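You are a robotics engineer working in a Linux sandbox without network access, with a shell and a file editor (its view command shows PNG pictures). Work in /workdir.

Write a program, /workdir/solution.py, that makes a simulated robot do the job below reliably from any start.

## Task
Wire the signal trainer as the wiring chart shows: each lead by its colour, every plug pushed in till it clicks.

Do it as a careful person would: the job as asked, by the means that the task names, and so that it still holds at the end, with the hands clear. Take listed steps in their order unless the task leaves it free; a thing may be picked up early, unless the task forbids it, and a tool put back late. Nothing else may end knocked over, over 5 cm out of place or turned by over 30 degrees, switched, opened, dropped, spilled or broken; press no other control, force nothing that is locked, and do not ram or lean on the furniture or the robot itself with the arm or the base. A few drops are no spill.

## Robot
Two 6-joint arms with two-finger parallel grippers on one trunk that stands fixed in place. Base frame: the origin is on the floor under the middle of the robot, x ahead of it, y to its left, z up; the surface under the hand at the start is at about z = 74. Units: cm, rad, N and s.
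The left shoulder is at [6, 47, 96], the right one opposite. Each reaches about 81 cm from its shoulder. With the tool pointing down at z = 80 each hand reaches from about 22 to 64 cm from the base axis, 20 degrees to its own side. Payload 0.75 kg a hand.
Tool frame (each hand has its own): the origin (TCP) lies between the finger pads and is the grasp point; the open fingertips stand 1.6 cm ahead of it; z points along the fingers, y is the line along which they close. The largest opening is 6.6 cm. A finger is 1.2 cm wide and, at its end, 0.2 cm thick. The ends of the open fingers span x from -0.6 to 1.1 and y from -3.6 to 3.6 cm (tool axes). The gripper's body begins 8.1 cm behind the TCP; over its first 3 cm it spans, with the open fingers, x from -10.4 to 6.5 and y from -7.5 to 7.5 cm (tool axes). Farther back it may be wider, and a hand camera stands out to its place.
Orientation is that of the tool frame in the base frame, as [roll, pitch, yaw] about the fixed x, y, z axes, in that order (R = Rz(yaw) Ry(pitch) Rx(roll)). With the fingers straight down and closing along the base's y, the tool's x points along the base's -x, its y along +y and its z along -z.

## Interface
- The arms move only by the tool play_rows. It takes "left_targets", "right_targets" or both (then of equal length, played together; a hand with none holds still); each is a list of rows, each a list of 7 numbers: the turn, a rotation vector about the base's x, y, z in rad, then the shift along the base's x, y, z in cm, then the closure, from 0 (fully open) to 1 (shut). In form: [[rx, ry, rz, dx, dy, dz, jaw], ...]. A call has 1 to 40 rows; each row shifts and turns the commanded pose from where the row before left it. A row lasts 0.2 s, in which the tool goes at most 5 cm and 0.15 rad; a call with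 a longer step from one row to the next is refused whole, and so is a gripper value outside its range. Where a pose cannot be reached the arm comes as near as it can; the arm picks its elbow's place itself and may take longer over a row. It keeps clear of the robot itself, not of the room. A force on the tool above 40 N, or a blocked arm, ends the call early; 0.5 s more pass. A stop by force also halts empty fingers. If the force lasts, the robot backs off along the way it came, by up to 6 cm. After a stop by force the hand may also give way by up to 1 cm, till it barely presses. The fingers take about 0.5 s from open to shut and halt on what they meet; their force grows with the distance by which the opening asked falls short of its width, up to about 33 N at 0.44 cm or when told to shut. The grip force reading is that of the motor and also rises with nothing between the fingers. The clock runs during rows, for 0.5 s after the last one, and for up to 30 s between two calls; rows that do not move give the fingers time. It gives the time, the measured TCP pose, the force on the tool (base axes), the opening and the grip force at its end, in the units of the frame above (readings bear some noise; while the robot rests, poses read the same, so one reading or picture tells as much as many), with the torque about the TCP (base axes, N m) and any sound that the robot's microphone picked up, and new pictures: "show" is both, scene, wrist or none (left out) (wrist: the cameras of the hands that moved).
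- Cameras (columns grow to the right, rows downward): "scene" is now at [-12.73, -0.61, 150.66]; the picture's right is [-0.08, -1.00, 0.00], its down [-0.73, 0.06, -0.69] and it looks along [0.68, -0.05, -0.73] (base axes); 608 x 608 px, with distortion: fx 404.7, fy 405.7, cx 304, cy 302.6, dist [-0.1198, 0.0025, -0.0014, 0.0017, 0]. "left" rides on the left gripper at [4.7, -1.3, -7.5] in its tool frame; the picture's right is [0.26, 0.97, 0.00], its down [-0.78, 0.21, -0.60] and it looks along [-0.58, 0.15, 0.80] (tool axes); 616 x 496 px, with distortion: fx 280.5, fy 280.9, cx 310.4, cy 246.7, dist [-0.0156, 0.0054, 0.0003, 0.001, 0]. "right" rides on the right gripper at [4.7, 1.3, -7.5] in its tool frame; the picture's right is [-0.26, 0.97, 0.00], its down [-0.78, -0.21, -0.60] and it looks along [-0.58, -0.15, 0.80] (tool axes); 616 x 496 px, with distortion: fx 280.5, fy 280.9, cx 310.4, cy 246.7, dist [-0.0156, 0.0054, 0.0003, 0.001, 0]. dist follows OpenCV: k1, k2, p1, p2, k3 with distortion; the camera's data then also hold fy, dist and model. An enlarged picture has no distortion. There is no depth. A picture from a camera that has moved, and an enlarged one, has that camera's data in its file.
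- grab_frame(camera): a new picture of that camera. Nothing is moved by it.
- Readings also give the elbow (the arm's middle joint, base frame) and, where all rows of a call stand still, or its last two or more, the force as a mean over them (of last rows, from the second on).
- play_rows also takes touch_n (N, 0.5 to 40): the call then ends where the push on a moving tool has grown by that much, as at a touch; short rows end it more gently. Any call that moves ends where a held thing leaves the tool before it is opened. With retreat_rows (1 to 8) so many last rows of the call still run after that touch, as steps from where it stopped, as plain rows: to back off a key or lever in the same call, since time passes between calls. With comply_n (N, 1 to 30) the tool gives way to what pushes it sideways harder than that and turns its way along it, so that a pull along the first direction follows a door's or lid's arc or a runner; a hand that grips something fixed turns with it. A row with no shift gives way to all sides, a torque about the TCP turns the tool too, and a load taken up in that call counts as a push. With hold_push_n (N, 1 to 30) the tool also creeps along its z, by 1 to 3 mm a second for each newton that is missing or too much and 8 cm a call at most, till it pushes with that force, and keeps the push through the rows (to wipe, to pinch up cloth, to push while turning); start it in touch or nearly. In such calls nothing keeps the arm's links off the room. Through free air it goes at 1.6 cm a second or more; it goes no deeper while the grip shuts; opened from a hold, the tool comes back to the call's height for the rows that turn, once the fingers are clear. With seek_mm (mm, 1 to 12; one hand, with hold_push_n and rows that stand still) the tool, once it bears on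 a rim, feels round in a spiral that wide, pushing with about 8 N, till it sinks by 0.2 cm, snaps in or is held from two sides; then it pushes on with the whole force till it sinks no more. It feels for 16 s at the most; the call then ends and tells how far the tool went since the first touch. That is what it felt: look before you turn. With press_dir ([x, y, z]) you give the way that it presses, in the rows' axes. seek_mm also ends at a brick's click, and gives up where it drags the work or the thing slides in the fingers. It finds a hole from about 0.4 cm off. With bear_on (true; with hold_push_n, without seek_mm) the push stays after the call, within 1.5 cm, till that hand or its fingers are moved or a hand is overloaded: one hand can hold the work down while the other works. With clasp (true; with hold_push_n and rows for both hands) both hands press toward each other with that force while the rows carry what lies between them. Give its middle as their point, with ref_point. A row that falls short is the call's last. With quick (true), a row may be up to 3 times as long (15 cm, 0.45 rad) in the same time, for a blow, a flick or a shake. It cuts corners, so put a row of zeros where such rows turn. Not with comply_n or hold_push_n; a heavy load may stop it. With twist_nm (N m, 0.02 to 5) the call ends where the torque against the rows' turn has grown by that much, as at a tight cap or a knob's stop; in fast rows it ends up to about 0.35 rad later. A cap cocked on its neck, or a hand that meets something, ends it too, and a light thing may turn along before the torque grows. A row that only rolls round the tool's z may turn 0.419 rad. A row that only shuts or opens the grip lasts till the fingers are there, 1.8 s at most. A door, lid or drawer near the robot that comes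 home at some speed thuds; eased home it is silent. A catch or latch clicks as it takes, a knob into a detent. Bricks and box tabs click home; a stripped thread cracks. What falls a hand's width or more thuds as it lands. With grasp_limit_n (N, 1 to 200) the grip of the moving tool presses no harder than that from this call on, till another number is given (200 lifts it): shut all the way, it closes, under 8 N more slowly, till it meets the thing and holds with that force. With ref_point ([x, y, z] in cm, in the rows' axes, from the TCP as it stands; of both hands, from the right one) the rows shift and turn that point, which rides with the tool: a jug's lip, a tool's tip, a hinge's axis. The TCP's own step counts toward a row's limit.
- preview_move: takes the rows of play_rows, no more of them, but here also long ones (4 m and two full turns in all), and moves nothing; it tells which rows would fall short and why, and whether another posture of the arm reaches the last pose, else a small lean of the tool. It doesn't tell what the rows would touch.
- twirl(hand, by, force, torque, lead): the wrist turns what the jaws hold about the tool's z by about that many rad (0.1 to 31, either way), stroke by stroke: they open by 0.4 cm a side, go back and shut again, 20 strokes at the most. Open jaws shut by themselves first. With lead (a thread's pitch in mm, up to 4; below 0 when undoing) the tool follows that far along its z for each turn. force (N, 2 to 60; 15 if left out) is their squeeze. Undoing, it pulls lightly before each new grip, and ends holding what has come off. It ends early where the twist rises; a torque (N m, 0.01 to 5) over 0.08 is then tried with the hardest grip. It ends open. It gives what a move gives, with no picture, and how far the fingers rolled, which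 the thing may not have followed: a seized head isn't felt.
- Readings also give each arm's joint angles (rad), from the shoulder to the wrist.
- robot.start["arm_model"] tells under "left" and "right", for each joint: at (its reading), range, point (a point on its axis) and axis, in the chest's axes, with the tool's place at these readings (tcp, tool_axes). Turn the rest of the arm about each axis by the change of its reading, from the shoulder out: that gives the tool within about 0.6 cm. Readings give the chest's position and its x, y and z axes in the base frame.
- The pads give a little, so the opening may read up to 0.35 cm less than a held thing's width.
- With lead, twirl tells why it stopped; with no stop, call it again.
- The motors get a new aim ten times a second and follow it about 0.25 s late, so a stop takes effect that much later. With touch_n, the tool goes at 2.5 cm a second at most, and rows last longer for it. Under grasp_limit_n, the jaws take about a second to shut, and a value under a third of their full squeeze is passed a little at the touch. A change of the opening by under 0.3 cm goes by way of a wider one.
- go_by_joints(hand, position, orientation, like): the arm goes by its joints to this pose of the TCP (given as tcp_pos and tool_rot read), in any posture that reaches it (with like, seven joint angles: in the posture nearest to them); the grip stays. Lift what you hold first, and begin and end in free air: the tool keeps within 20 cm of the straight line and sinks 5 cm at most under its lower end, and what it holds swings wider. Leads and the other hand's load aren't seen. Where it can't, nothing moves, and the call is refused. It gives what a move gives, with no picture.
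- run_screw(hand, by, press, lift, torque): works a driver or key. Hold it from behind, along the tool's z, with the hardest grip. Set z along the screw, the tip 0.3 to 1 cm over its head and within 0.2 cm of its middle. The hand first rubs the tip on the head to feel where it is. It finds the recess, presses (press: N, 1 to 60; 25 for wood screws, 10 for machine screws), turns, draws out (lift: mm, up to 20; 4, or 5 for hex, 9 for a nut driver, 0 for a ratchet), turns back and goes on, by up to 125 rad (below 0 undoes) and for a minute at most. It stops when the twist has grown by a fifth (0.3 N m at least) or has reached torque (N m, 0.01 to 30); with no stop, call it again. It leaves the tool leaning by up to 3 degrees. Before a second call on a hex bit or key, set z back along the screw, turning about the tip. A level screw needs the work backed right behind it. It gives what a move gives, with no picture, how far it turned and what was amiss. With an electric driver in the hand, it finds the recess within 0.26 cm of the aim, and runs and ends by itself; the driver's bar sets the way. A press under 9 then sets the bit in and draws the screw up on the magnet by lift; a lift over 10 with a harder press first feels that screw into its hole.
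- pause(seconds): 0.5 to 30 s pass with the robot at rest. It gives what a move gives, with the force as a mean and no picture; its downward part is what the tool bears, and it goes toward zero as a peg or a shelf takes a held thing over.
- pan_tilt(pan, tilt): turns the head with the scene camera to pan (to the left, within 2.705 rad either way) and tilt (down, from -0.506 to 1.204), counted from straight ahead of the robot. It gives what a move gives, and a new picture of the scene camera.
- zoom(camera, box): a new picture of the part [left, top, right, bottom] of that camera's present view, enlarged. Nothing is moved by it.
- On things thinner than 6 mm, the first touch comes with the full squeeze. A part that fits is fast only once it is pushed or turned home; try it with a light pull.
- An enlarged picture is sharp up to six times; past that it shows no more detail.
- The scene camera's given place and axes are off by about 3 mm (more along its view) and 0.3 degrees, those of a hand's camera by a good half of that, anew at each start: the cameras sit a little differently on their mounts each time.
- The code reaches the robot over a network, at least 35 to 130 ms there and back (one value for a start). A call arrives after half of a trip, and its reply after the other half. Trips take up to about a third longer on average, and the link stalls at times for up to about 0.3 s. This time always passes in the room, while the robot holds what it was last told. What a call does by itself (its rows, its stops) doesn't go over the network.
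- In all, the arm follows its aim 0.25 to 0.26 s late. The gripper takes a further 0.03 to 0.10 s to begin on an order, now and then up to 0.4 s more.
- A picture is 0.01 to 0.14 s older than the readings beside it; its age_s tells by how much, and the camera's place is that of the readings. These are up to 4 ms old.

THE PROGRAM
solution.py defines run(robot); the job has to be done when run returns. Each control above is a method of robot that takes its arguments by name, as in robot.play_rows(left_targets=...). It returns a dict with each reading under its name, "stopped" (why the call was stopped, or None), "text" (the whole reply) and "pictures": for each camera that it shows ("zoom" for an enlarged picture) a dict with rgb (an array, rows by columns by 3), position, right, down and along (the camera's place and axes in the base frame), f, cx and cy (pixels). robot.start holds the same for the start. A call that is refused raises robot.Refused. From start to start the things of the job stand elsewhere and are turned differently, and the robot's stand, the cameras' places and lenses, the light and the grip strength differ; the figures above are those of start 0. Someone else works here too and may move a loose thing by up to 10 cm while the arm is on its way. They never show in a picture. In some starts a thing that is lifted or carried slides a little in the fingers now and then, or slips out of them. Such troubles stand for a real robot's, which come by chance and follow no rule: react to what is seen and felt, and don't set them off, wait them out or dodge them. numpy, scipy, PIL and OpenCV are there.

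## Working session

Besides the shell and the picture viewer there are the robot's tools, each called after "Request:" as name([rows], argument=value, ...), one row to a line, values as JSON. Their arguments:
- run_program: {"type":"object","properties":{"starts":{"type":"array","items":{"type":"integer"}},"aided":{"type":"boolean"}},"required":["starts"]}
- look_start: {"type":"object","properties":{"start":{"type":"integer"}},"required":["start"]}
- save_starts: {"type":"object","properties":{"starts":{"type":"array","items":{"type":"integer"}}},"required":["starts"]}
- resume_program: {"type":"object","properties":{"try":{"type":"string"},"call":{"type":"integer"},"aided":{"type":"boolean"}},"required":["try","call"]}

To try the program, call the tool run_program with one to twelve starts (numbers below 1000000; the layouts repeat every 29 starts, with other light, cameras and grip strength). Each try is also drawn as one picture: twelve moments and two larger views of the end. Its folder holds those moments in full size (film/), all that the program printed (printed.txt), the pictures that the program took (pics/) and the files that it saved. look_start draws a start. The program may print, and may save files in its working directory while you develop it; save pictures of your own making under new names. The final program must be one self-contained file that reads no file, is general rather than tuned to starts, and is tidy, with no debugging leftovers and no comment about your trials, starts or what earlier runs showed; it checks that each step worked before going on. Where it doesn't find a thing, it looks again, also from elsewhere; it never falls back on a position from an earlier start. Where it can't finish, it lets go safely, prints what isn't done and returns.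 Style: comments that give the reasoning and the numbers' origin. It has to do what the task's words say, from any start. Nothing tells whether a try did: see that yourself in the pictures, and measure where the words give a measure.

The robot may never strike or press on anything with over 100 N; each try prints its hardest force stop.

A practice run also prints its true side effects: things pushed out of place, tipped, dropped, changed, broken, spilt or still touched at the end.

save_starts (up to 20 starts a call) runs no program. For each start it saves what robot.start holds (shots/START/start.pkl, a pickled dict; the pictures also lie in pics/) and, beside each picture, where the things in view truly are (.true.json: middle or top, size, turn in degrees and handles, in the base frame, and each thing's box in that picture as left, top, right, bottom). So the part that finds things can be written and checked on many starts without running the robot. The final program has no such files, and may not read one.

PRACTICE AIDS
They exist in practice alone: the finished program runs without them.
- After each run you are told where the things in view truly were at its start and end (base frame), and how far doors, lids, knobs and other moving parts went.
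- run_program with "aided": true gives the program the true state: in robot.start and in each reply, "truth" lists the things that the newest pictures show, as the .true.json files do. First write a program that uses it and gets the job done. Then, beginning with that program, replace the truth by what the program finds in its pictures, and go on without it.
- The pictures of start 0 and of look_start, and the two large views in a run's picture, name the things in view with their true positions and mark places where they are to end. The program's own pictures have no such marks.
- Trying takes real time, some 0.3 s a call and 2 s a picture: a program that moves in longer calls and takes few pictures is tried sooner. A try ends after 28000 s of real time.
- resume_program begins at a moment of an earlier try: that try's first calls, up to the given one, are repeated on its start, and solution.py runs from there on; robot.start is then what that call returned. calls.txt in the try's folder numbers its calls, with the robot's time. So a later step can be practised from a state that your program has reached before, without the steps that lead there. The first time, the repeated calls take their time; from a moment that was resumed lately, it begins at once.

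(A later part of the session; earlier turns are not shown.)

```bash
cd /workdir; for s in 0 1 2 3 4 16; do echo "== $s"; grep -B2 'SETBACK.*stopped' runs/012_start$s/trace.txt | grep -v '^--' | cut -c1-110 | sed 's/the force on the tool passed its limit//' | head -9; done; for s in 0 2 4 16; do echo "== $s"; grep -e PLAN -e 'SETBACK' runs/012_start$s/trace.txt | cut -c1-140 | sed 's/np.float64//g; s/SETBACK the/   !!/; s/hand was stopped.*/stop/' | awk '/!!/{printf " %s", $0; next}{printf "\n%s", $0}' | head -28| cut -c1-175; done
```

```text
== 0
[93]   hover fit [53.2  16.95 74.39] [-0.2 -0.1 70.3] 0.89
[95]   refit [ 0.23  0.49  0.12 -1.76  2.35 -1.1 ] [-2.   2.3 69.1] 0.61
[99] SETBACK the left hand was stopped: stopped in row 3 (left hand):  a
[254]   hover fit [53.03 16.68 74.43] [-0.6 -0.1 64.9] 0.88
[256]   refit [ 0.13  0.43  0.15 -3.27  1.03  0.17] [-3.9  0.9 65.1] 0.86
[260] SETBACK the left hand was stopped: stopped in row 3 (left hand):  
[365]   hover fit [53.37 18.19 74.37] [-0.2 -0.1 75.6] 0.97
[367]   refit [ 0.13  0.44 -0.   -1.52  1.2  -0.74] [-1.7  1.1 74.8] 0.61
[371] SETBACK the left hand was stopped: stopped in row 3 (left hand):  
== 1
[208]   hover fit [ 40.51 -27.89  74.22] [ -0.2   0.1 -92. ] 0.82
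[210]   refit [-0.01 -0.16 -0.21  0.6  -0.05  0.51] [  0.4   0.  -91.5] 0.87
[213] SETBACK the right hand was stopped: stopped in row 1 (right hand): the force on the tool passed its limi
[254]   gripped 1.15
[255]   travel right [ 43.77 -14.39  78.84] [-0.33]
[258] SETBACK the right hand was stopped: stopped in row 1 (right hand): the force on the tool passed its limi
[272]   refit [ 0.03 -0.07  0.05  0.77  0.04 -0.01] [  2.8   1.  -51.8] 0.79
[272]   grasp miss [ 0.13 -0.09 -0.47]
[274] SETBACK the right hand was stopped: stopped in row 1 (right hand): the force on the tool passed its limi
== 2
[130]   refit [ 0.06 -0.11  0.01  0.03  0.98 -0.23] [ 1.9  3.4 79.1] 0.83
[130]   grasp miss [ 0.06 -0.02 -0.87]
[132] SETBACK the left hand was stopped: stopped in row 1 (left hand):  
[144]   refit [ 0.04 -0.12  0.04 -0.17  0.37 -0.18] [ 1.7  2.6 78.9] 0.81
[144]   grasp miss [-0.05 -0.06 -0.82]
[145] SETBACK the left hand was stopped: stopped in row 1 (left hand):  
[157]   refit [ 0.08 -0.08  0.02 -0.1   0.07 -0.14] [ 0.6  1.6 79. ] 0.75
[157]   grasp miss [ 0.09 -0.04 -0.88]
[158] SETBACK the left hand was stopped: stopped in row 1 (left hand):  
== 3
[32]   refit [-0.   -0.07  0.06 -0.08 -0.38  0.09] [-0.6 -0.5 80.7] 0.75
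[32]   grasp miss [ 0.07 -0.12 -0.4 ]
[33] SETBACK the left hand was stopped: stopped in row 1 (left hand):  a
[74]   gripped 1.22
[75]   travel right [ 42.6  -21.76  78.58] [-2.2]
[78] SETBACK the right hand was stopped: stopped in row 1 (right hand): 
[326]   refit [ 0.05  0.08 -0.06  0.91 -0.91 -0.05] [  4.   -1.5 -93. ] 0.77
[326]   grasp miss [ 0.04  0.01 -0.69]
[327] SETBACK the right hand was stopped: stopped in row 1 (right hand): the force on the tool passed its limi
== 4
[142]   refit [-0.04  0.01  0.16  0.04  0.31  0.15] [-0.9 -1.2 77.6] 0.51
[142]   grasp miss [ 0.36 -0.29 -0.09]
[143] SETBACK the left hand was stopped: stopped in row 1 (left hand):  
[155]   refit [ 0.19  0.23 -0.46  3.13 -0.33 -0.38] [  7.4  -0.9 -97.7] 0.65
[155]   grasp miss [ 0.23  0.25 -0.89]
[156] SETBACK the right hand was stopped: stopped in row 1 (right hand): the force on the tool passed its limi
== 16
[174]   refit [ 0.27  0.21 -0.24  3.71 -0.19 -0.42] [  7.5   0.3 -89.1] 0.74
[174]   grasp miss [ 0.19  0.04 -0.58]
[176] SETBACK the right hand was stopped: stopped in row 1 (right hand): the force on the tool passed its limi
== 0

[11] PLAN Direct blue [ 42.38 -25.12  74.65] -90.0 right [1.   0.49 0.   0.  ] cost 0.44 -2.1 5 -0.17 [69]    !! blue plug does not go in
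[75] PLAN Direct blue [52.38 18.62 74.65] 70.0 left [ 1.    0.49  0.35 -0.6 ] cost 1.91 -5.23 1 -0.09 [86]    !! fingers closed to 1.4 cm on the blue plug
[91] PLAN Direct blue [52.5  18.62 74.65] 70.0 left [1.   0.49 0.35 0.  ] cost 2.97 -3.18 1 -0.09 [99]    !! left stop
[104] PLAN Direct blue [42.38 -7.38 74.65] -10.0 right [1.   0.49 0.   0.  ] cost 0.44 -2.1 5 -0.17 [112]    !! fingers closed to 0.02 cm on the blue plug
[117] PLAN Direct green [ 44.   -33.5   74.65] -100.0 right [1.   0.49 0.   0.  ] cost 0.68 -1.96 10 0.26
[146] PLAN Direct blue [52.25 18.38 74.65] 70.0 left [ 1.    0.49  0.35 -0.6 ] cost 1.44 -1.69 1 -0.09 [156]    !! fingers closed to 1.44 cm on the blue plug
[161] PLAN Direct black [ 39.25 -15.12  74.65] -100.0 right [ 1.    0.49 -0.17  0.  ] cost 0.85 -1.51 9 0.17
[191] PLAN Direct red [ 35.38 -31.38  74.65] -90.0 right [1.   0.49 0.   0.  ] cost 0.98 -1.14 4 -0.35 [246]    !! red plug does not go in
[252] PLAN Direct blue [52.38 18.12 74.65] 60.0 left [ 1.    0.49  0.17 -0.6 ] cost 1.78 -2.36 1 -0.09 [260]    !! left stop
[265] PLAN Direct blue [ 41.88 -10.62  74.65] -20.0 right [ 1.    0.49  0.   -0.6 ] cost 0.68 -0.83 5 -0.17 [314]    !! blue plug does not go in
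[320] PLAN Direct blue [45.75 -5.38 74.65] 10.0 right [ 1.    0.49  0.   -0.6 ] cost 0.69 -1.06 5 -0.17 [329]    !! fingers closed to 0.0 cm on the blue plug
[334] PLAN Direct blue [46.   -6.75 74.65] 0.0 right [ 1.    0.49 -0.17  0.  ] cost 0.84 0.08 5 -0.17
[363] PLAN Direct blue [52.38 19.62 74.65] 80.0 left [1.   0.49 0.35 0.  ] cost 2.33 0.19 1 -0.09 [371]    !! left stop
[376] PLAN Direct yellow [ 26.88 -20.88  74.65] -80.0 right [1.   0.49 0.17 0.  ] cost 2.03 0.42 3 -0.44
[405] PLAN Direct red [35.5  18.5  74.65] 30.0 left [1.   0.49 0.   0.  ] cost 1.08 0.45 4 0.35 [450]    !! red plug does not go in
[456] PLAN Relay black [37.62  9.62 74.65] 80.0 right [0.   0.49 0.17 0.  ] cost 2.61 1.85 [ 39.03 -13.68  74.65] -34.2 0.0
[471] PLAN Direct black [ 37.88 -11.38  74.65] -40.0 right [1.   0.49 0.   0.  ] cost 2.47 -0.8 8 0.09
[500] PLAN Direct red [45.12 -4.38 74.65] 20.0 right [1.   0.49 0.   0.  ] cost 3.91 1.2 4 -0.35 [547]    !! red plug does not go in
[553] PLAN Relay blue [52.38 20.75 74.65] 70.0 left [ 0.    0.26  0.17 -2.2 ] cost 2.25 1.61 [42.95 16.83 74.65] 34.5 0.0 [561]    !! left stop
[566] PLAN Relay blue [52.38 20.75 74.65] 70.0 left [ 1.    0.    0.35 -2.2 ] cost 2.61 2.96 [42.95 16.83 74.65] 34.5 0.0
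[582] PLAN Direct blue [41.5  21.88 74.65] 80.0 left [1.   0.49 0.   0.  ] cost 0.05 -3.44 1 -0.09
[612] PLAN Relay green [44.5   7.12 74.65] 100.0 right [0.   0.49 0.35 0.  ] cost 3.67 2.5 [ 43.04 -19.62  74.65] -34.2 0.0
[627] PLAN Direct green [ 40.75 -18.12  74.65] -40.0 right [1.   0.49 0.   0.  ] cost 0.1 -3.35 6 -0.09
[658] PLAN Direct red [39.12 -1.25 74.65] 60.0 right [1.   0.49 0.35 0.  ] cost 3.95 3.1 4 -0.35
[710] PLAN Relay red [43.   -4.   74.65] -110.0 left [ 1.    0.49 -0.17  0.  ] cost 5.69 5.61 [40.95 15.57 74.65] 34.5 0.0
[725] PLAN Relay red [36.12  3.62 74.65] 180.0 left [ 1.    0.   -0.17  0.9 ] cost 1.71 1.05 [38.96 13.07 74.65] 34.5 0.0
== 2

[25] PLAN Direct green [ 47.25 -30.12  74.65] -80.0 right [1.   0.49 0.   0.  ] cost 0.4 -6.43 10 0.17
[56] PLAN Direct blue [ 48.12 -15.25  74.65] -90.0 right [ 1.    0.49 -0.35  0.  ] cost 2.56 -4.32 5 -0.35 [65]    !! fingers closed to 1.4 cm on the blue plug
[70] PLAN Direct blue [ 48.12 -15.25  74.65] -90.0 right [ 1.    0.49 -0.35 -0.6 ] cost 2.91 -2.98 5 -0.35 [116]    !! blue plug does not go in
[122] PLAN Direct blue [46.   29.38 74.65] 80.0 left [1.   0.49 0.   0.  ] cost 0.19 -6.57 1 -0.17 [132]    !! left stop
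[137] PLAN Direct blue [46.12 29.38 74.65] 80.0 left [ 1.    0.49  0.   -0.6 ] cost 0.43 -5.34 1 -0.17 [145]    !! left stop
[150] PLAN Direct blue [46.12 29.38 74.65] 80.0 left [1.   0.49 0.17 0.  ] cost 0.43 -4.34 1 -0.17 [158]    !! left stop
[163] PLAN Direct blue [46.12 29.38 74.65] 80.0 left [ 1.    0.49  0.17 -0.6 ] cost 0.67 -3.1 1 -0.17 [171]    !! left stop
[176] PLAN Direct blue [46.12 29.38 74.65] 80.0 left [1.   0.49 0.35 0.  ] cost 1.16 -1.6 1 -0.17 [184]    !! left stop
[189] PLAN Direct blue [45.5  -3.   74.65] -10.0 right [ 1.    0.49 -0.17  0.  ] cost 1.3 -1.43 5 -0.35 [197]    !! fingers closed to 1.69 cm on the blue plug
[202] PLAN Direct black [ 29.25 -12.    74.65] -100.0 right [1.   0.49 0.   0.  ] cost 0.35 -1.41 9 0.09 [211]    !! right stop
[216] PLAN Direct red [ 39.38 -27.38  74.65] -80.0 right [1.   0.49 0.   0.  ] cost 1.72 -0.64 4 -0.44 [270]    !! red plug does not go in
[276] PLAN Direct red [42.75  4.12 74.65] 30.0 left [1.   0.49 0.17 0.  ] cost 0.86 -1.7 4 0.17 [285]    !! left stop
[290] PLAN Direct red [42.88  3.75 74.65] 30.0 left [ 1.    0.49  0.17 -0.6 ] cost 1.15 -0.42 4 0.17 [299]    !! left stop
[304] PLAN Direct blue [46.12 29.5  74.65] 80.0 left [ 1.    0.49  0.35 -0.6 ] cost 1.4 -0.37 1 -0.17 [312]    !! left stop
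[317] PLAN Direct black [ 29.   -11.75  74.65] -90.0 right [ 1.    0.49 -0.17  0.  ] cost 0.4 -0.34 9 0.09
[349] PLAN Direct blue [46.38 -4.25 74.65] -20.0 right [1.   0.49 0.   0.  ] cost 1.78 -4.0 5 -0.35 [357]    !! fingers closed to 0.01 cm on the blue plug
[362] PLAN Direct blue [46.38 -4.25 74.65] -20.0 right [ 1.    0.49 -0.17 -0.6 ] cost 1.85 -2.94 5 -0.35 [420]    !! blue plug does not go in
[426] PLAN Direct red [50.38  8.5  74.65] 40.0 left [1.   0.49 0.17 0.  ] cost 1.27 -5.75 4 0.17 [488]    !! red plug does not go in
[494] PLAN Direct blue [46.12 28.75 74.65] 50.0 left [ 1.    0.49 -0.17  0.  ] cost 0.43 -0.34 1 -0.17 [503]    !! left stop
[508] PLAN Direct green [37.25  8.38 74.65] 90.0 left [1.   0.49 0.17 0.  ] cost 3.0 -0.24 6 0.44 [559]    !! green plug does not go in
[565] PLAN Direct red [49.25 -1.88 74.65] 30.0 right [1.   0.49 0.   0.  ] cost 2.04 -4.92 4 -0.44 [617]    !! red plug does not go in
[623] PLAN Direct green [41.88 -3.5  74.65] 10.0 right [1.   0.49 0.   0.  ] cost 0.38 -3.13 6 -0.17 [631]    !! fingers closed to 0.0 cm on the green plug
[636] PLAN Direct green [41.88 -3.62 74.65] 10.0 right [ 1.    0.49  0.   -0.6 ] cost 0.62 -1.89 6 -0.17 [694]    !! green plug does not go in
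[700] PLAN Direct blue [ 39.38 -12.    74.65] -60.0 right [1.   0.49 0.   0.  ] cost 1.15 -1.21 5 -0.35 [760]    !! blue plug does not go in
[766] PLAN Direct red [46.88  6.38 74.65] 30.0 left [1.   0.49 0.   0.  ] cost 1.34 -2.47 4 0.17 [812]    !! red plug does not go in
[818] PLAN Direct green [42.5  -5.   74.65] 10.0 right [1.   0.49 0.17 0.  ] cost 0.79 -0.76 6 -0.17 [874]    !! green plug does not go in
== 4

[11] PLAN Direct blue [49.25 38.12 74.65] 70.0 left [1.   0.49 0.   0.  ] cost 0.5 -4.96 5 0.26 [64]    !! blue plug does not go in
[70] PLAN Direct green [52.75 32.25 74.65] 80.0 left [ 1.    0.49  0.35 -0.6 ] cost 2.34 -4.83 6 0.35 [78]    !! fingers closed to 1.39 cm on the green plug
[83] PLAN Direct blue [ 51.62 -11.12  74.65] -40.0 right [ 1.    0.49 -0.17  0.  ] cost 2.67 -4.43 5 -0.52 [129]    !! blue plug does not go in
[135] PLAN Direct green [52.88 32.12 74.65] 80.0 left [1.   0.49 0.35 0.  ] cost 3.01 -3.16 6 0.35 [143]    !! left stop
[148] PLAN Direct black [ 28.12 -25.    74.65] -90.0 right [1.   0.49 0.   0.  ] cost 0.04 -1.65 9 0.09 [156]    !! right stop
[161] PLAN Relay red [ 48.5  -25.5   74.65] -90.0 right [ 1.    0.49 -0.17  0.  ] cost 3.62 -0.79 [35.6   4.23 74.65] 34.6 0.0
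[177] PLAN Direct red [35.75  4.62 74.65] 40.0 left [1.   0.49 0.17 0.  ] cost 0.43 -1.71 4 0.09
[207] PLAN Direct black [ 28.12 -25.    74.65] -90.0 right [ 1.    0.49  0.   -0.6 ] cost 0.28 -0.41 9 0.09
[238] PLAN Relay red [43.88 17.62 74.65] 110.0 left [1. 0. 0. 0.] cost 1.52 0.39 [43.55 15.16 74.65] 34.6 0.0
[253] PLAN Direct blue [41.25  6.75 74.65] -20.0 left [1.   0.49 0.   0.  ] cost 0.75 -0.22 5 0.26 [309]    !! blue plug does not go in
[315] PLAN Direct green [53.   31.75 74.65] 70.0 left [ 1.    0.49  0.35 -0.6 ] cost 3.27 0.09 6 0.35 [324]    !! fingers closed to 1.45 cm on the green plug
[329] PLAN Relay red [45.   19.75 74.65] 90.0 left [0. 0. 0. 0.] cost 1.46 0.26 [43.54 17.66 74.65] 34.6 0.0
[345] PLAN Relay red [42.75 21.   74.65] 70.0 left [0. 0. 0. 0.] cost 1.47 0.41 [43.53 20.16 74.65] 34.6 0.0
[360] PLAN Direct blue [44.    1.75 74.65] 30.0 left [1.   0.49 0.17 0.  ] cost 2.78 0.14 5 0.26 [393]    !! socket does not show where it should
[399] PLAN Relay red [44.75 22.   74.65] 80.0 left [0. 0. 0. 0.] cost 1.5 0.32 [43.53 20.16 74.65] 34.6 0.0
[414] PLAN Relay red [44.25 22.12 74.65] 60.0 left [0. 0. 0. 0.] cost 1.5 0.34 [43.53 20.16 74.65] 34.6 0.0
[429] PLAN Direct blue [47.    3.62 74.65] 0.0 left [1.   0.49 0.   0.  ] cost 2.16 0.34 5 0.26 [474]    !! blue plug does not go in
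[480] PLAN Relay red [44.   22.75 74.65] 80.0 left [0. 0. 0. 0.] cost 1.52 0.38 [43.53 20.16 74.65] 34.6 0.0
[495] PLAN Relay red [44.5  23.   74.65] 70.0 left [0. 0. 0. 0.] cost 1.53 0.36 [43.53 20.16 74.65] 34.6 0.0
[511] PLAN Relay red [44.25 23.88 74.65] 70.0 left [0. 0. 0. 0.] cost 1.55 0.4 [43.53 20.16 74.65] 34.6 0.0
[526] PLAN Direct green [52.75 32.75 74.65] 80.0 left [1.   0.49 0.35 0.  ] cost 2.52 0.36 6 0.35 [535]    !! fingers closed to 1.46 cm on the green plug
[540] PLAN Relay red [44.   22.38 74.65] 60.0 left [0. 0. 0. 0.] cost 1.5 0.36 [43.53 20.16 74.65] 34.6 0.0
[555] PLAN Relay red [43.88 22.75 74.65] 60.0 left [0. 0. 0. 0.] cost 1.52 0.38 [43.53 20.16 74.65] 34.6 0.0
[570] PLAN Relay red [43.88 22.75 74.65] 60.0 left [0. 0. 0. 0.] cost 1.52 0.38 [43.53 20.16 74.65] 34.6 0.0
[585] PLAN Relay red [43.5  22.62 74.65] 60.0 left [0. 0. 0. 0.] cost 1.51 0.4 [43.53 20.16 74.65] 34.6 0.0
[601] PLAN Direct blue [47.5   4.62 74.65] 10.0 left [ 1.    0.49  0.17 -0.6 ] cost 1.46 -3.39 5 0.26 [646]    !! blue plug does not go in
== 16

[11] PLAN Direct blue [ 50.75 -41.62  74.65] -80.0 right [ 1.    0.49 -0.35  0.  ] cost 1.39 -5.65 5 -0.09 [19]    !! fingers closed to 1.4 cm on the blue plug
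[24] PLAN Direct blue [ 50.62 -41.62  74.65] -80.0 right [ 1.    0.49 -0.35 -0.6 ] cost 1.61 -4.43 5 -0.09 [32]    !! fingers closed to 1.36 cm on the blue plug
[37] PLAN Direct green [ 52.25 -20.88  74.65] -70.0 right [ 1.    0.49 -0.35 -0.6 ] cost 1.28 -4.36 6 0.09 [46]    !! fingers closed to 1.4 cm on the green plug
[51] PLAN Direct blue [ 50.5  -41.62  74.65] -80.0 right [ 1.    0.49 -0.17  0.  ] cost 1.43 -3.6 5 -0.09
[104] PLAN Direct green [ 52.5  -21.    74.65] -70.0 right [ 1.    0.49 -0.35  0.  ] cost 3.42 -2.73 10 0.26 [113]    !! fingers closed to 1.47 cm on the green plug
[118] PLAN Direct blue [43.88  8.75 74.65] 60.0 left [1.   0.49 0.17 0.  ] cost 0.99 -2.64 1 0.0 [133]    !! socket does not show where it should
[139] PLAN Direct blue [41.12 12.62 74.65] 40.0 left [1.   0.49 0.   0.  ] cost 0.07 -2.4 1 0.0 [148]    !! fingers closed to 0.01 cm on the blue plug
[153] PLAN Direct blue [40.75 13.12 74.65] 50.0 left [1.   0.49 0.17 0.  ] cost 0.3 -2.14 1 0.0 [162]    !! fingers closed to 1.69 cm on the blue plug
[167] PLAN Direct black [ 43.25 -40.5   74.65] -80.0 right [1.   0.49 0.   0.  ] cost 0.63 -1.96 9 0.26 [176]    !! right stop
[181] PLAN Direct red [ 33.5  -35.25  74.65] -90.0 right [1.   0.49 0.   0.  ] cost 0.35 -1.66 4 -0.17 [243]    !! red plug does not go in
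[249] PLAN Direct red [44.   -5.   74.65] 40.0 right [1.   0.49 0.17 0.  ] cost 0.78 -1.86 4 -0.17 [310]    !! red plug does not go in
[316] PLAN Direct green [ 52.25 -20.88  74.65] -70.0 right [ 1.    0.49 -0.17 -0.6 ] cost 3.66 -1.47 10 0.26 [329]    !! hand's camera does not find the socket
[335] PLAN Direct blue [44.88 -1.5  74.65] -40.0 left [1.   0.49 0.   0.  ] cost 0.64 -3.05 1 0.0 [350]    !! socket does not show where it should
[356] PLAN Relay green [47.75 -1.25 74.65] 60.0 right [0.   0.49 0.   0.  ] cost 1.77 -2.59 [ 43.07 -17.69  74.65] -34.3 0.0
[371] PLAN Direct green [ 42.75 -16.38  74.65] -30.0 right [1.   0.49 0.   0.  ] cost 0.21 -2.35 6 0.09 [386]    !! socket does not show where it should
[392] PLAN Direct red [32.12  7.62 74.65] 90.0 left [1.   0.49 0.17 0.  ] cost 0.86 -1.07 0 -0.09 [407]    !! socket does not show where it should
[413] PLAN Direct red [48.62 -4.5  74.65] -30.0 right [ 1.    0.49 -0.17  0.  ] cost 1.28 -4.64 4 -0.17 [427]    !! socket does not show where it should
[433] PLAN Direct red [43.12 19.38 74.65] 60.0 left [1.   0.49 0.   0.  ] cost 0.06 -2.52 0 -0.09 [448]    !! socket does not show where it should
[454] PLAN Direct red [43.   20.   74.65] 30.0 left [ 1.    0.49  0.   -0.6 ] cost 0.3 -1.28 0 -0.09 [500]    !! red plug does not go in
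[506] PLAN Direct black [ 41.75 -37.38  74.65] -70.0 right [1.   0.49 0.17 0.  ] cost 0.88 -0.63 9 0.26 [520]    !! socket does not show where it should
[526] PLAN Direct green [ 44.25 -15.38  74.65] -20.0 right [1.   0.49 0.17 0.  ] cost 0.51 -1.15 6 0.09
[579] PLAN Direct yellow [ 27.75 -46.5   74.65] -90.0 right [1.   0.49 0.17 0.  ] cost 1.21 -0.46 3 -0.26 [624]    !! yellow plug does not go in
[630] PLAN Direct red [43.88 19.38 74.65] 40.0 left [1.   0.49 0.17 0.  ] cost 0.35 -0.28 0 -0.09
[671] PLAN Direct red [40.25 -8.75 74.65] -40.0 right [1.   0.49 0.   0.  ] cost 0.55 -2.87 4 -0.17 [686]    !! socket does not show where it should
[692] PLAN Direct red [43.62 -7.12 74.65] -20.0 right [ 1.    0.49 -0.17  0.  ] cost 0.59 -1.03 4 -0.17 [754]    !! red plug does not go in
[760] PLAN Direct red [47.   -7.5  74.65] -30.0 right [ 1.    0.49 -0.17 -0.6 ] cost 0.97 -3.85 4 -0.17 [774]    !! socket does not show where it should
```

```bash
cd /workdir && ls && wc -l src/* && cat src/a_geom.py src/f_arm.py
```

```text
bl.py
build.py
col.py
dev.py
exp_base.py
fr.py
fr2.py
fr3.py
g1.py
kin.py
lib.py
mont.py
pics
runs
shots
solution.py
src
start0
t1.py
t10.py
t11.py
t12.py
t13.py
t14.py
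t15.py
t16.py
t17.py
t2.py
t3.py
t4.py
t5.py
t6.py
t7.py
t8.py
t9.py
v.py
x1.py
  158 src/a_geom.py
  116 src/b_shape.py
  130 src/c_bench.py
  157 src/d_trainer.py
   72 src/e_near.py
  158 src/f_arm.py
  218 src/g_plan.py
  333 src/h_job.py
 1342 total
"""Wire the signal trainer as its chart shows.

The head camera finds the sockets, reads the chart and finds the plugs.  The arms' readings are
off by up to 2 cm and 6 degrees, so a hand's own camera steers every grasp and every insertion.
Lengths are in cm, angles in rad unless a name or comment says degrees.
"""
import copy
import functools
import itertools
from collections import namedtuple

import cv2
import numpy as np
from scipy.ndimage import gaussian_filter1d, maximum_filter1d
from scipy.optimize import linear_sum_assignment
from scipy.spatial.transform import Rotation

BENCH = 74.0                 # height of the bench, from the job sheet
UP = np.array([0.0, 0.0, 1.0])

# A plug, measured in enlarged pictures.  Its frame has the origin in the middle of the body and
# x along the pin; the body is a square bar with rounded edges, the lead leaves through a cone.
BODY_HALF, BODY_SIDE, BODY_ROUND = 1.7, 0.65, 0.2
PIN_TIP, PIN_RADIUS, PIN_TAPER, PIN_POINT = 3.1, 0.15, 0.25, 0.07
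CONE_END, CONE_WIDE, CONE_NARROW = -2.7, 0.42, 0.28
PIN_DEPTH = PIN_TIP - BODY_HALF      # how deep the pin is when the body meets the socket
LEAD_RADIUS = 0.2
LEAD_SPAN = 45.0             # from plug middle to plug middle with the lead pulled straight
LYING = BENCH + BODY_SIDE    # height of a lying plug's axis

# A socket is a dark disc with a bright ring round its hole, on an upright face of the trainer.
SOCKET_HEIGHT = BENCH + 3.25
DISC_RADIUS = 0.877
TRAINER_TOP = BENCH + 6.3


# ---------------------------------------------------------------- geometry

def unit(v):
    return np.asarray(v, float) / np.linalg.norm(v)


def turn(rotvec):
    return Rotation.from_rotvec(rotvec).as_matrix()


def turn_between(start, end):
    """Rotation vector, about the base's axes, that takes one orientation into another."""
    return Rotation.from_matrix(end @ start.T).as_rotvec()


class Pose:
    """A frame: its origin p and its axes as the columns of R."""

    def __init__(self, p, R):
        self.p, self.R = np.array(p, float), np.array(R, float)

    def __matmul__(self, other):
        return Pose(self.p + self.R @ other.p, self.R @ other.R)

    def inverse(self):
        return Pose(-self.R.T @ self.p, self.R.T)

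    def out(self, points):
        """Points of this frame, in the outer frame."""
        return np.asarray(points, float) @ self.R.T + self.p

    def into(self, points):
        return (np.asarray(points, float) - self.p) @ self.R

    def shifted(self, shift):
        return Pose(self.p + shift, self.R)

    def nudged(self, step):
        """Shifted by step[:3] and turned by step[3:], both in its own axes."""
        return self @ Pose(step[:3], turn(step[3:]))

    def step_to(self, other):
        """The step with which nudged gives the other pose."""
        return np.r_[self.into(other.p), Rotation.from_matrix(self.R.T @ other.R).as_rotvec()]

    def heading(self):
        return np.arctan2(self.R[1, 0], self.R[0, 0])


def level_pose(x, y, z, heading):
    return Pose([x, y, z], turn(UP * heading))


class Picture:
    """One picture with its camera.  The camera's frame has x right, y down and z ahead."""

    def __init__(self, data):
        self.rgb = np.ascontiguousarray(data["rgb"], dtype=np.uint8)
        self.height, self.width = self.rgb.shape[:2]
        axes = np.array([data["right"], data["down"], data["along"]], float).T
        self.pose = Pose(data["position"], Rotation.from_matrix(axes).as_matrix())
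        self.focal = np.array([data["f"], data.get("fy", data["f"])], float)
        self.centre = np.array([data["cx"], data["cy"]], float)
        self.dist = np.array(data.get("dist", np.zeros(5)), float)

    def project(self, points):
        local = self.pose.into(points)
        depth = np.maximum(local[..., 2], 1e-3)
        x, y = np.clip(local[..., 0] / depth, -20, 20), np.clip(local[..., 1] / depth, -20, 20)
        k1, k2, p1, p2, k3 = self.dist
        r2 = np.minimum(x * x + y * y, 2.0)      # farther out than any corner, the lens model folds back
        radial = 1 + r2 * (k1 + r2 * (k2 + r2 * k3))
        u = x * radial + 2 * p1 * x * y + p2 * (r2 + 2 * x * x)
        v = y * radial + p1 * (r2 + 2 * y * y) + 2 * p2 * x * y
        return np.stack([u, v], -1) * self.focal + self.centre

    def rays(self, pixels):
        flat = ((np.asarray(pixels, float) - self.centre) / self.focal).reshape(-1, 1, 2)
        flat = cv2.undistortPoints(flat, np.eye(3), self.dist).reshape(-1, 2)
        return np.c_[flat, np.ones(len(flat))] @ self.pose.R.T

    def scale(self, point):
        """Pixels to a cm at a point."""
        return self.focal[0] / max(self.pose.into(point)[2], 1.0)

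    def on_level(self, pixels, z):
        """Where the rays through these pixels meet the level z."""
        rays = self.rays(pixels)
        return self.pose.p + rays * ((z - self.pose.p[2]) / rays[:, 2])[:, None]

    def shows(self, pixels, margin=1):
        u, v = pixels[..., 0], pixels[..., 1]
        return (u >= margin) & (v >= margin) & (u < self.width - 1 - margin) & (v < self.height - 1 - margin)

    def sample(self, points):
        """The colours at a grid of points in space, and which of them are in view."""
        pixels = self.project(points).astype(np.float32)
        return cv2.remap(self.rgb, pixels, None, cv2.INTER_LINEAR), self.shows(pixels)

    def box_round(self, points, least):
        """A zoom box round these points, at least so many pixels wide and high."""
        pixels = self.project(points)
        return self.box(pixels.min(0), pixels.max(0), least)

    def box(self, low, high, least):
        size = np.array([self.width, self.height])
        half = np.minimum(np.maximum(high - low, least), size) / 2
        middle = np.clip((low + high) / 2, half, size - half)
        return [int(round(v)) for v in (*(middle - half), *(middle + half))]


def grey(rgb):
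    return rgb.astype(np.float32) @ np.float32([0.3, 0.5, 0.2])


def ramp(value, low, high):
    return np.clip((value - low) / (high - low), 0, 1)


def round_kernel(diameter):
    size = int(round(diameter)) | 1
    return cv2.getStructuringElement(cv2.MORPH_ELLIPSE, (size, size))


# ---------------------------------------------------------------- the arms

WIDEST = 6.6
# How far waist, shoulder and elbow trail their command before they move, measured in small steps.
PLAY = np.array([0.003, 0.014, 0.006])
Posture = namedtuple("Posture", "angles axes pivots stretch bend droop roll")


class Setback(Exception):
    """A step did not work; the job looks again and goes on from what it sees."""


class Link:
    """The robot, with its newest readings."""

    def __init__(self, robot):
        self.robot, self.state, self.heard = robot, dict(robot.start), ""

    def call(self, name, **arguments):
        try:
            reply = getattr(self.robot, name)(**arguments)
        except self.robot.Refused as refusal:
            raise Setback(f"{name} was refused: {refusal}") from refusal
        self.state.update(reply)
        self.heard += f" {reply['heard']}" if "heard" in reply else ""
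        return reply

    def look(self, camera):
        return Picture(self.call("grab_frame", camera=camera)["pictures"][camera])

    def zoom(self, camera, box):
        return Picture(self.call("zoom", camera=camera, box=box)["pictures"]["zoom"])


class Arm:
    def __init__(self, link, side):
        self.link, self.side, self.outward = link, side, 1 if side == "left" else -1
        start = link.state
        model = start["arm_model"][side]
        chest = Pose(start["chest position"], np.array(start["chest axes"]).T)
        shoulder, elbow, wrist, tcp = chest.out([*np.array(model["point"])[[1, 3, 5]], model["tcp"]])
        self.shoulder = shoulder
        self.upper, self.fore, self.hand = np.linalg.norm([elbow - shoulder, wrist - elbow, tcp - wrist], axis=1)
        self.lens = Picture(start["pictures"][side])
        self.mount = self.pose.inverse() @ self.lens.pose
        self.asked = WIDEST
        self.slack = np.zeros(3)     # how far the command leads the first three joints
        self.held = None             # the pose of the plug in the fingers, in the tool's frame

    @property
    def pose(self):
        state = self.link.state
        return Pose(state[f"{self.side}_tcp_pos"], Rotation.from_euler("xyz", state[f"{self.side}_tool_rot"]).as_matrix())

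    @property
    def opening(self):
        return self.link.state[f"{self.side}_opening"]

    def posture(self, pose):
        """How the arm stands, elbow up, with its tool at a pose."""
        tool = pose.R[:, 2]
        span = pose.p - self.hand * tool - self.shoulder
        stretch = np.linalg.norm(span)
        ahead = unit(span * [1, 1, 0])
        across = np.array([ahead[1], -ahead[0], 0])
        rise = np.arcsin(span[2] / stretch)
        upper, fore = (rise + sign * np.arccos(np.clip((a * a + stretch ** 2 - b * b) / (2 * a * stretch), -1, 1))
                       for sign, a, b in ((1, self.upper, self.fore), (-1, self.fore, self.upper)))
        elbow = self.shoulder + self.upper * (np.cos(upper) * ahead + np.sin(upper) * UP)
        forearm, under = np.cos(fore) * ahead + np.sin(fore) * UP, np.sin(fore) * ahead - np.cos(fore) * UP
        return Posture(angles=np.array([np.arctan2(ahead[1], ahead[0]), upper, fore - upper]),
                       axes=np.array([UP, across, across]), pivots=np.array([self.shoulder, self.shoulder, elbow]),
                       stretch=stretch, bend=np.arccos(np.clip(tool @ forearm, -1, 1)), droop=tool @ under,
                       roll=np.arctan2(forearm @ pose.R[:, 1], -forearm @ pose.R[:, 0]))

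    def strain(self, pose):
        """0 for an easy pose, 1 at the limit of what the arm is asked to do.

        The limits leave room for what the hand's camera corrects: the wrist reaches 60.6 cm, bends
        by 2.2, rolls by 3.05 either way, and flips over where it is straight."""
        posture = self.posture(pose)
        return max(0, (posture.stretch - 49) / 7.5, (30 - posture.stretch) / 8, (0.5 - posture.droop) / 0.33,
                   (posture.bend - 1.8) / 0.28, (abs(posture.roll) - 2.55) / 0.33)

    def way(self, start, goal, speed):
        """Poses, a row apart, along a straight line; the hand rolls the way that its joint allows."""
        axis = np.cross(start.R[:, 2], goal.R[:, 2])
        swing = axis / max(np.linalg.norm(axis), 1e-9) * np.arctan2(np.linalg.norm(axis), start.R[:, 2] @ goal.R[:, 2])

        def at(part, twist):
            return Pose(start.p + part * (goal.p - start.p), turn(part * swing) @ start.R @ turn(part * twist * UP))

        rolls = np.unwrap([self.posture(at(part, 0)).roll for part in np.linspace(0, 1, 7)])
        twist = self.posture(goal).roll - rolls[-1]
        rows = max(np.linalg.norm(goal.p - start.p) / speed, np.hypot(np.linalg.norm(swing), twist) / 0.13)
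        # Long ways begin and end with half steps, so that the soft joints do not swing past.
        steps = np.r_[0.5, np.ones(int(rows)), 0.5] if rows > 1 else np.ones(1)
        return [at(part, twist) for part in np.cumsum(steps) / steps.sum()]

    def rows(self, goals, speed):
        """The rows through these poses, and the turn of the first three joints that ends them."""
        poses = [self.pose]
        for goal in goals:
            poses += self.way(poses[-1], goal, speed)
        rows = np.array([[*turn_between(a.R, b.R), *(b.p - a.p)] for a, b in zip(poses, poses[1:])])
        end = self.posture(poses[-1])
        last = end.angles - self.posture(poses[max(len(poses) - 6, 0)]).angles
        # A joint has to be led by its play before it follows, so that much is added to the way.
        extra = np.where(abs(last) > 0.001 + PLAY / 4, PLAY * np.sign(last) - self.slack, 0)
        lead = np.r_[extra @ end.axes, extra @ np.cross(end.axes, poses[-1].p - end.pivots)]
        rows[:5] += lead / min(len(rows), 5)
        return rows, last, extra

    def move(self, *goals, opening=None, speed=4.0, **options):
        """Go through these poses; speed is in cm a row.  It gives the last reply."""
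        if opening is not None:
            self.asked = opening
        before = self.posture(self.pose).angles
        rows, last, extra = self.rows(goals, speed)
        for first in range(0, len(rows), 40):
            reply = self.play(rows[first:first + 40], **options)
        now = self.posture(self.pose).angles
        if len(rows) > 5:
            self.slack = np.where(abs(last) > 0.003, PLAY * np.sign(last), self.slack + extra)
        else:
            went = now - before
            self.slack = np.where(abs(went) > 0.002, PLAY * np.sign(went), np.clip(self.slack + extra + last - went, -PLAY, PLAY))
        return reply

    def play(self, rows, **options):
        jaw = 1 - self.asked / WIDEST
        reply = self.link.call("play_rows", **{f"{self.side}_targets": [[*map(float, row), jaw] for row in rows]}, **options)
        if reply["stopped"]:
            raise Setback(f"the {self.side} hand was stopped: {reply['stopped']}")
        return reply

    def settle(self, goal, within=0.15, speed=1.5):
        """Go to a pose nearby, and make up for what the soft joints fell short of."""
        for _ in range(3):
            self.move(goal, speed=speed)
            if np.linalg.norm(self.pose.p - goal.p) < within:
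                break

    def grip(self, opening):
        self.asked = opening
        self.play(np.zeros((1, 6)))

    def view(self, points, least):
        """An enlarged picture of the hand's camera that holds these points."""
        lens = copy.copy(self.lens)
        lens.pose = self.pose @ self.mount
        return self.link.zoom(self.side, lens.box_round(points, least * np.array([1, lens.height / lens.width])))

    def hides(self, picture):
        """What the fingers cover in a picture of this hand's camera."""
        return finger_mask(picture, self.pose, self.opening)
```

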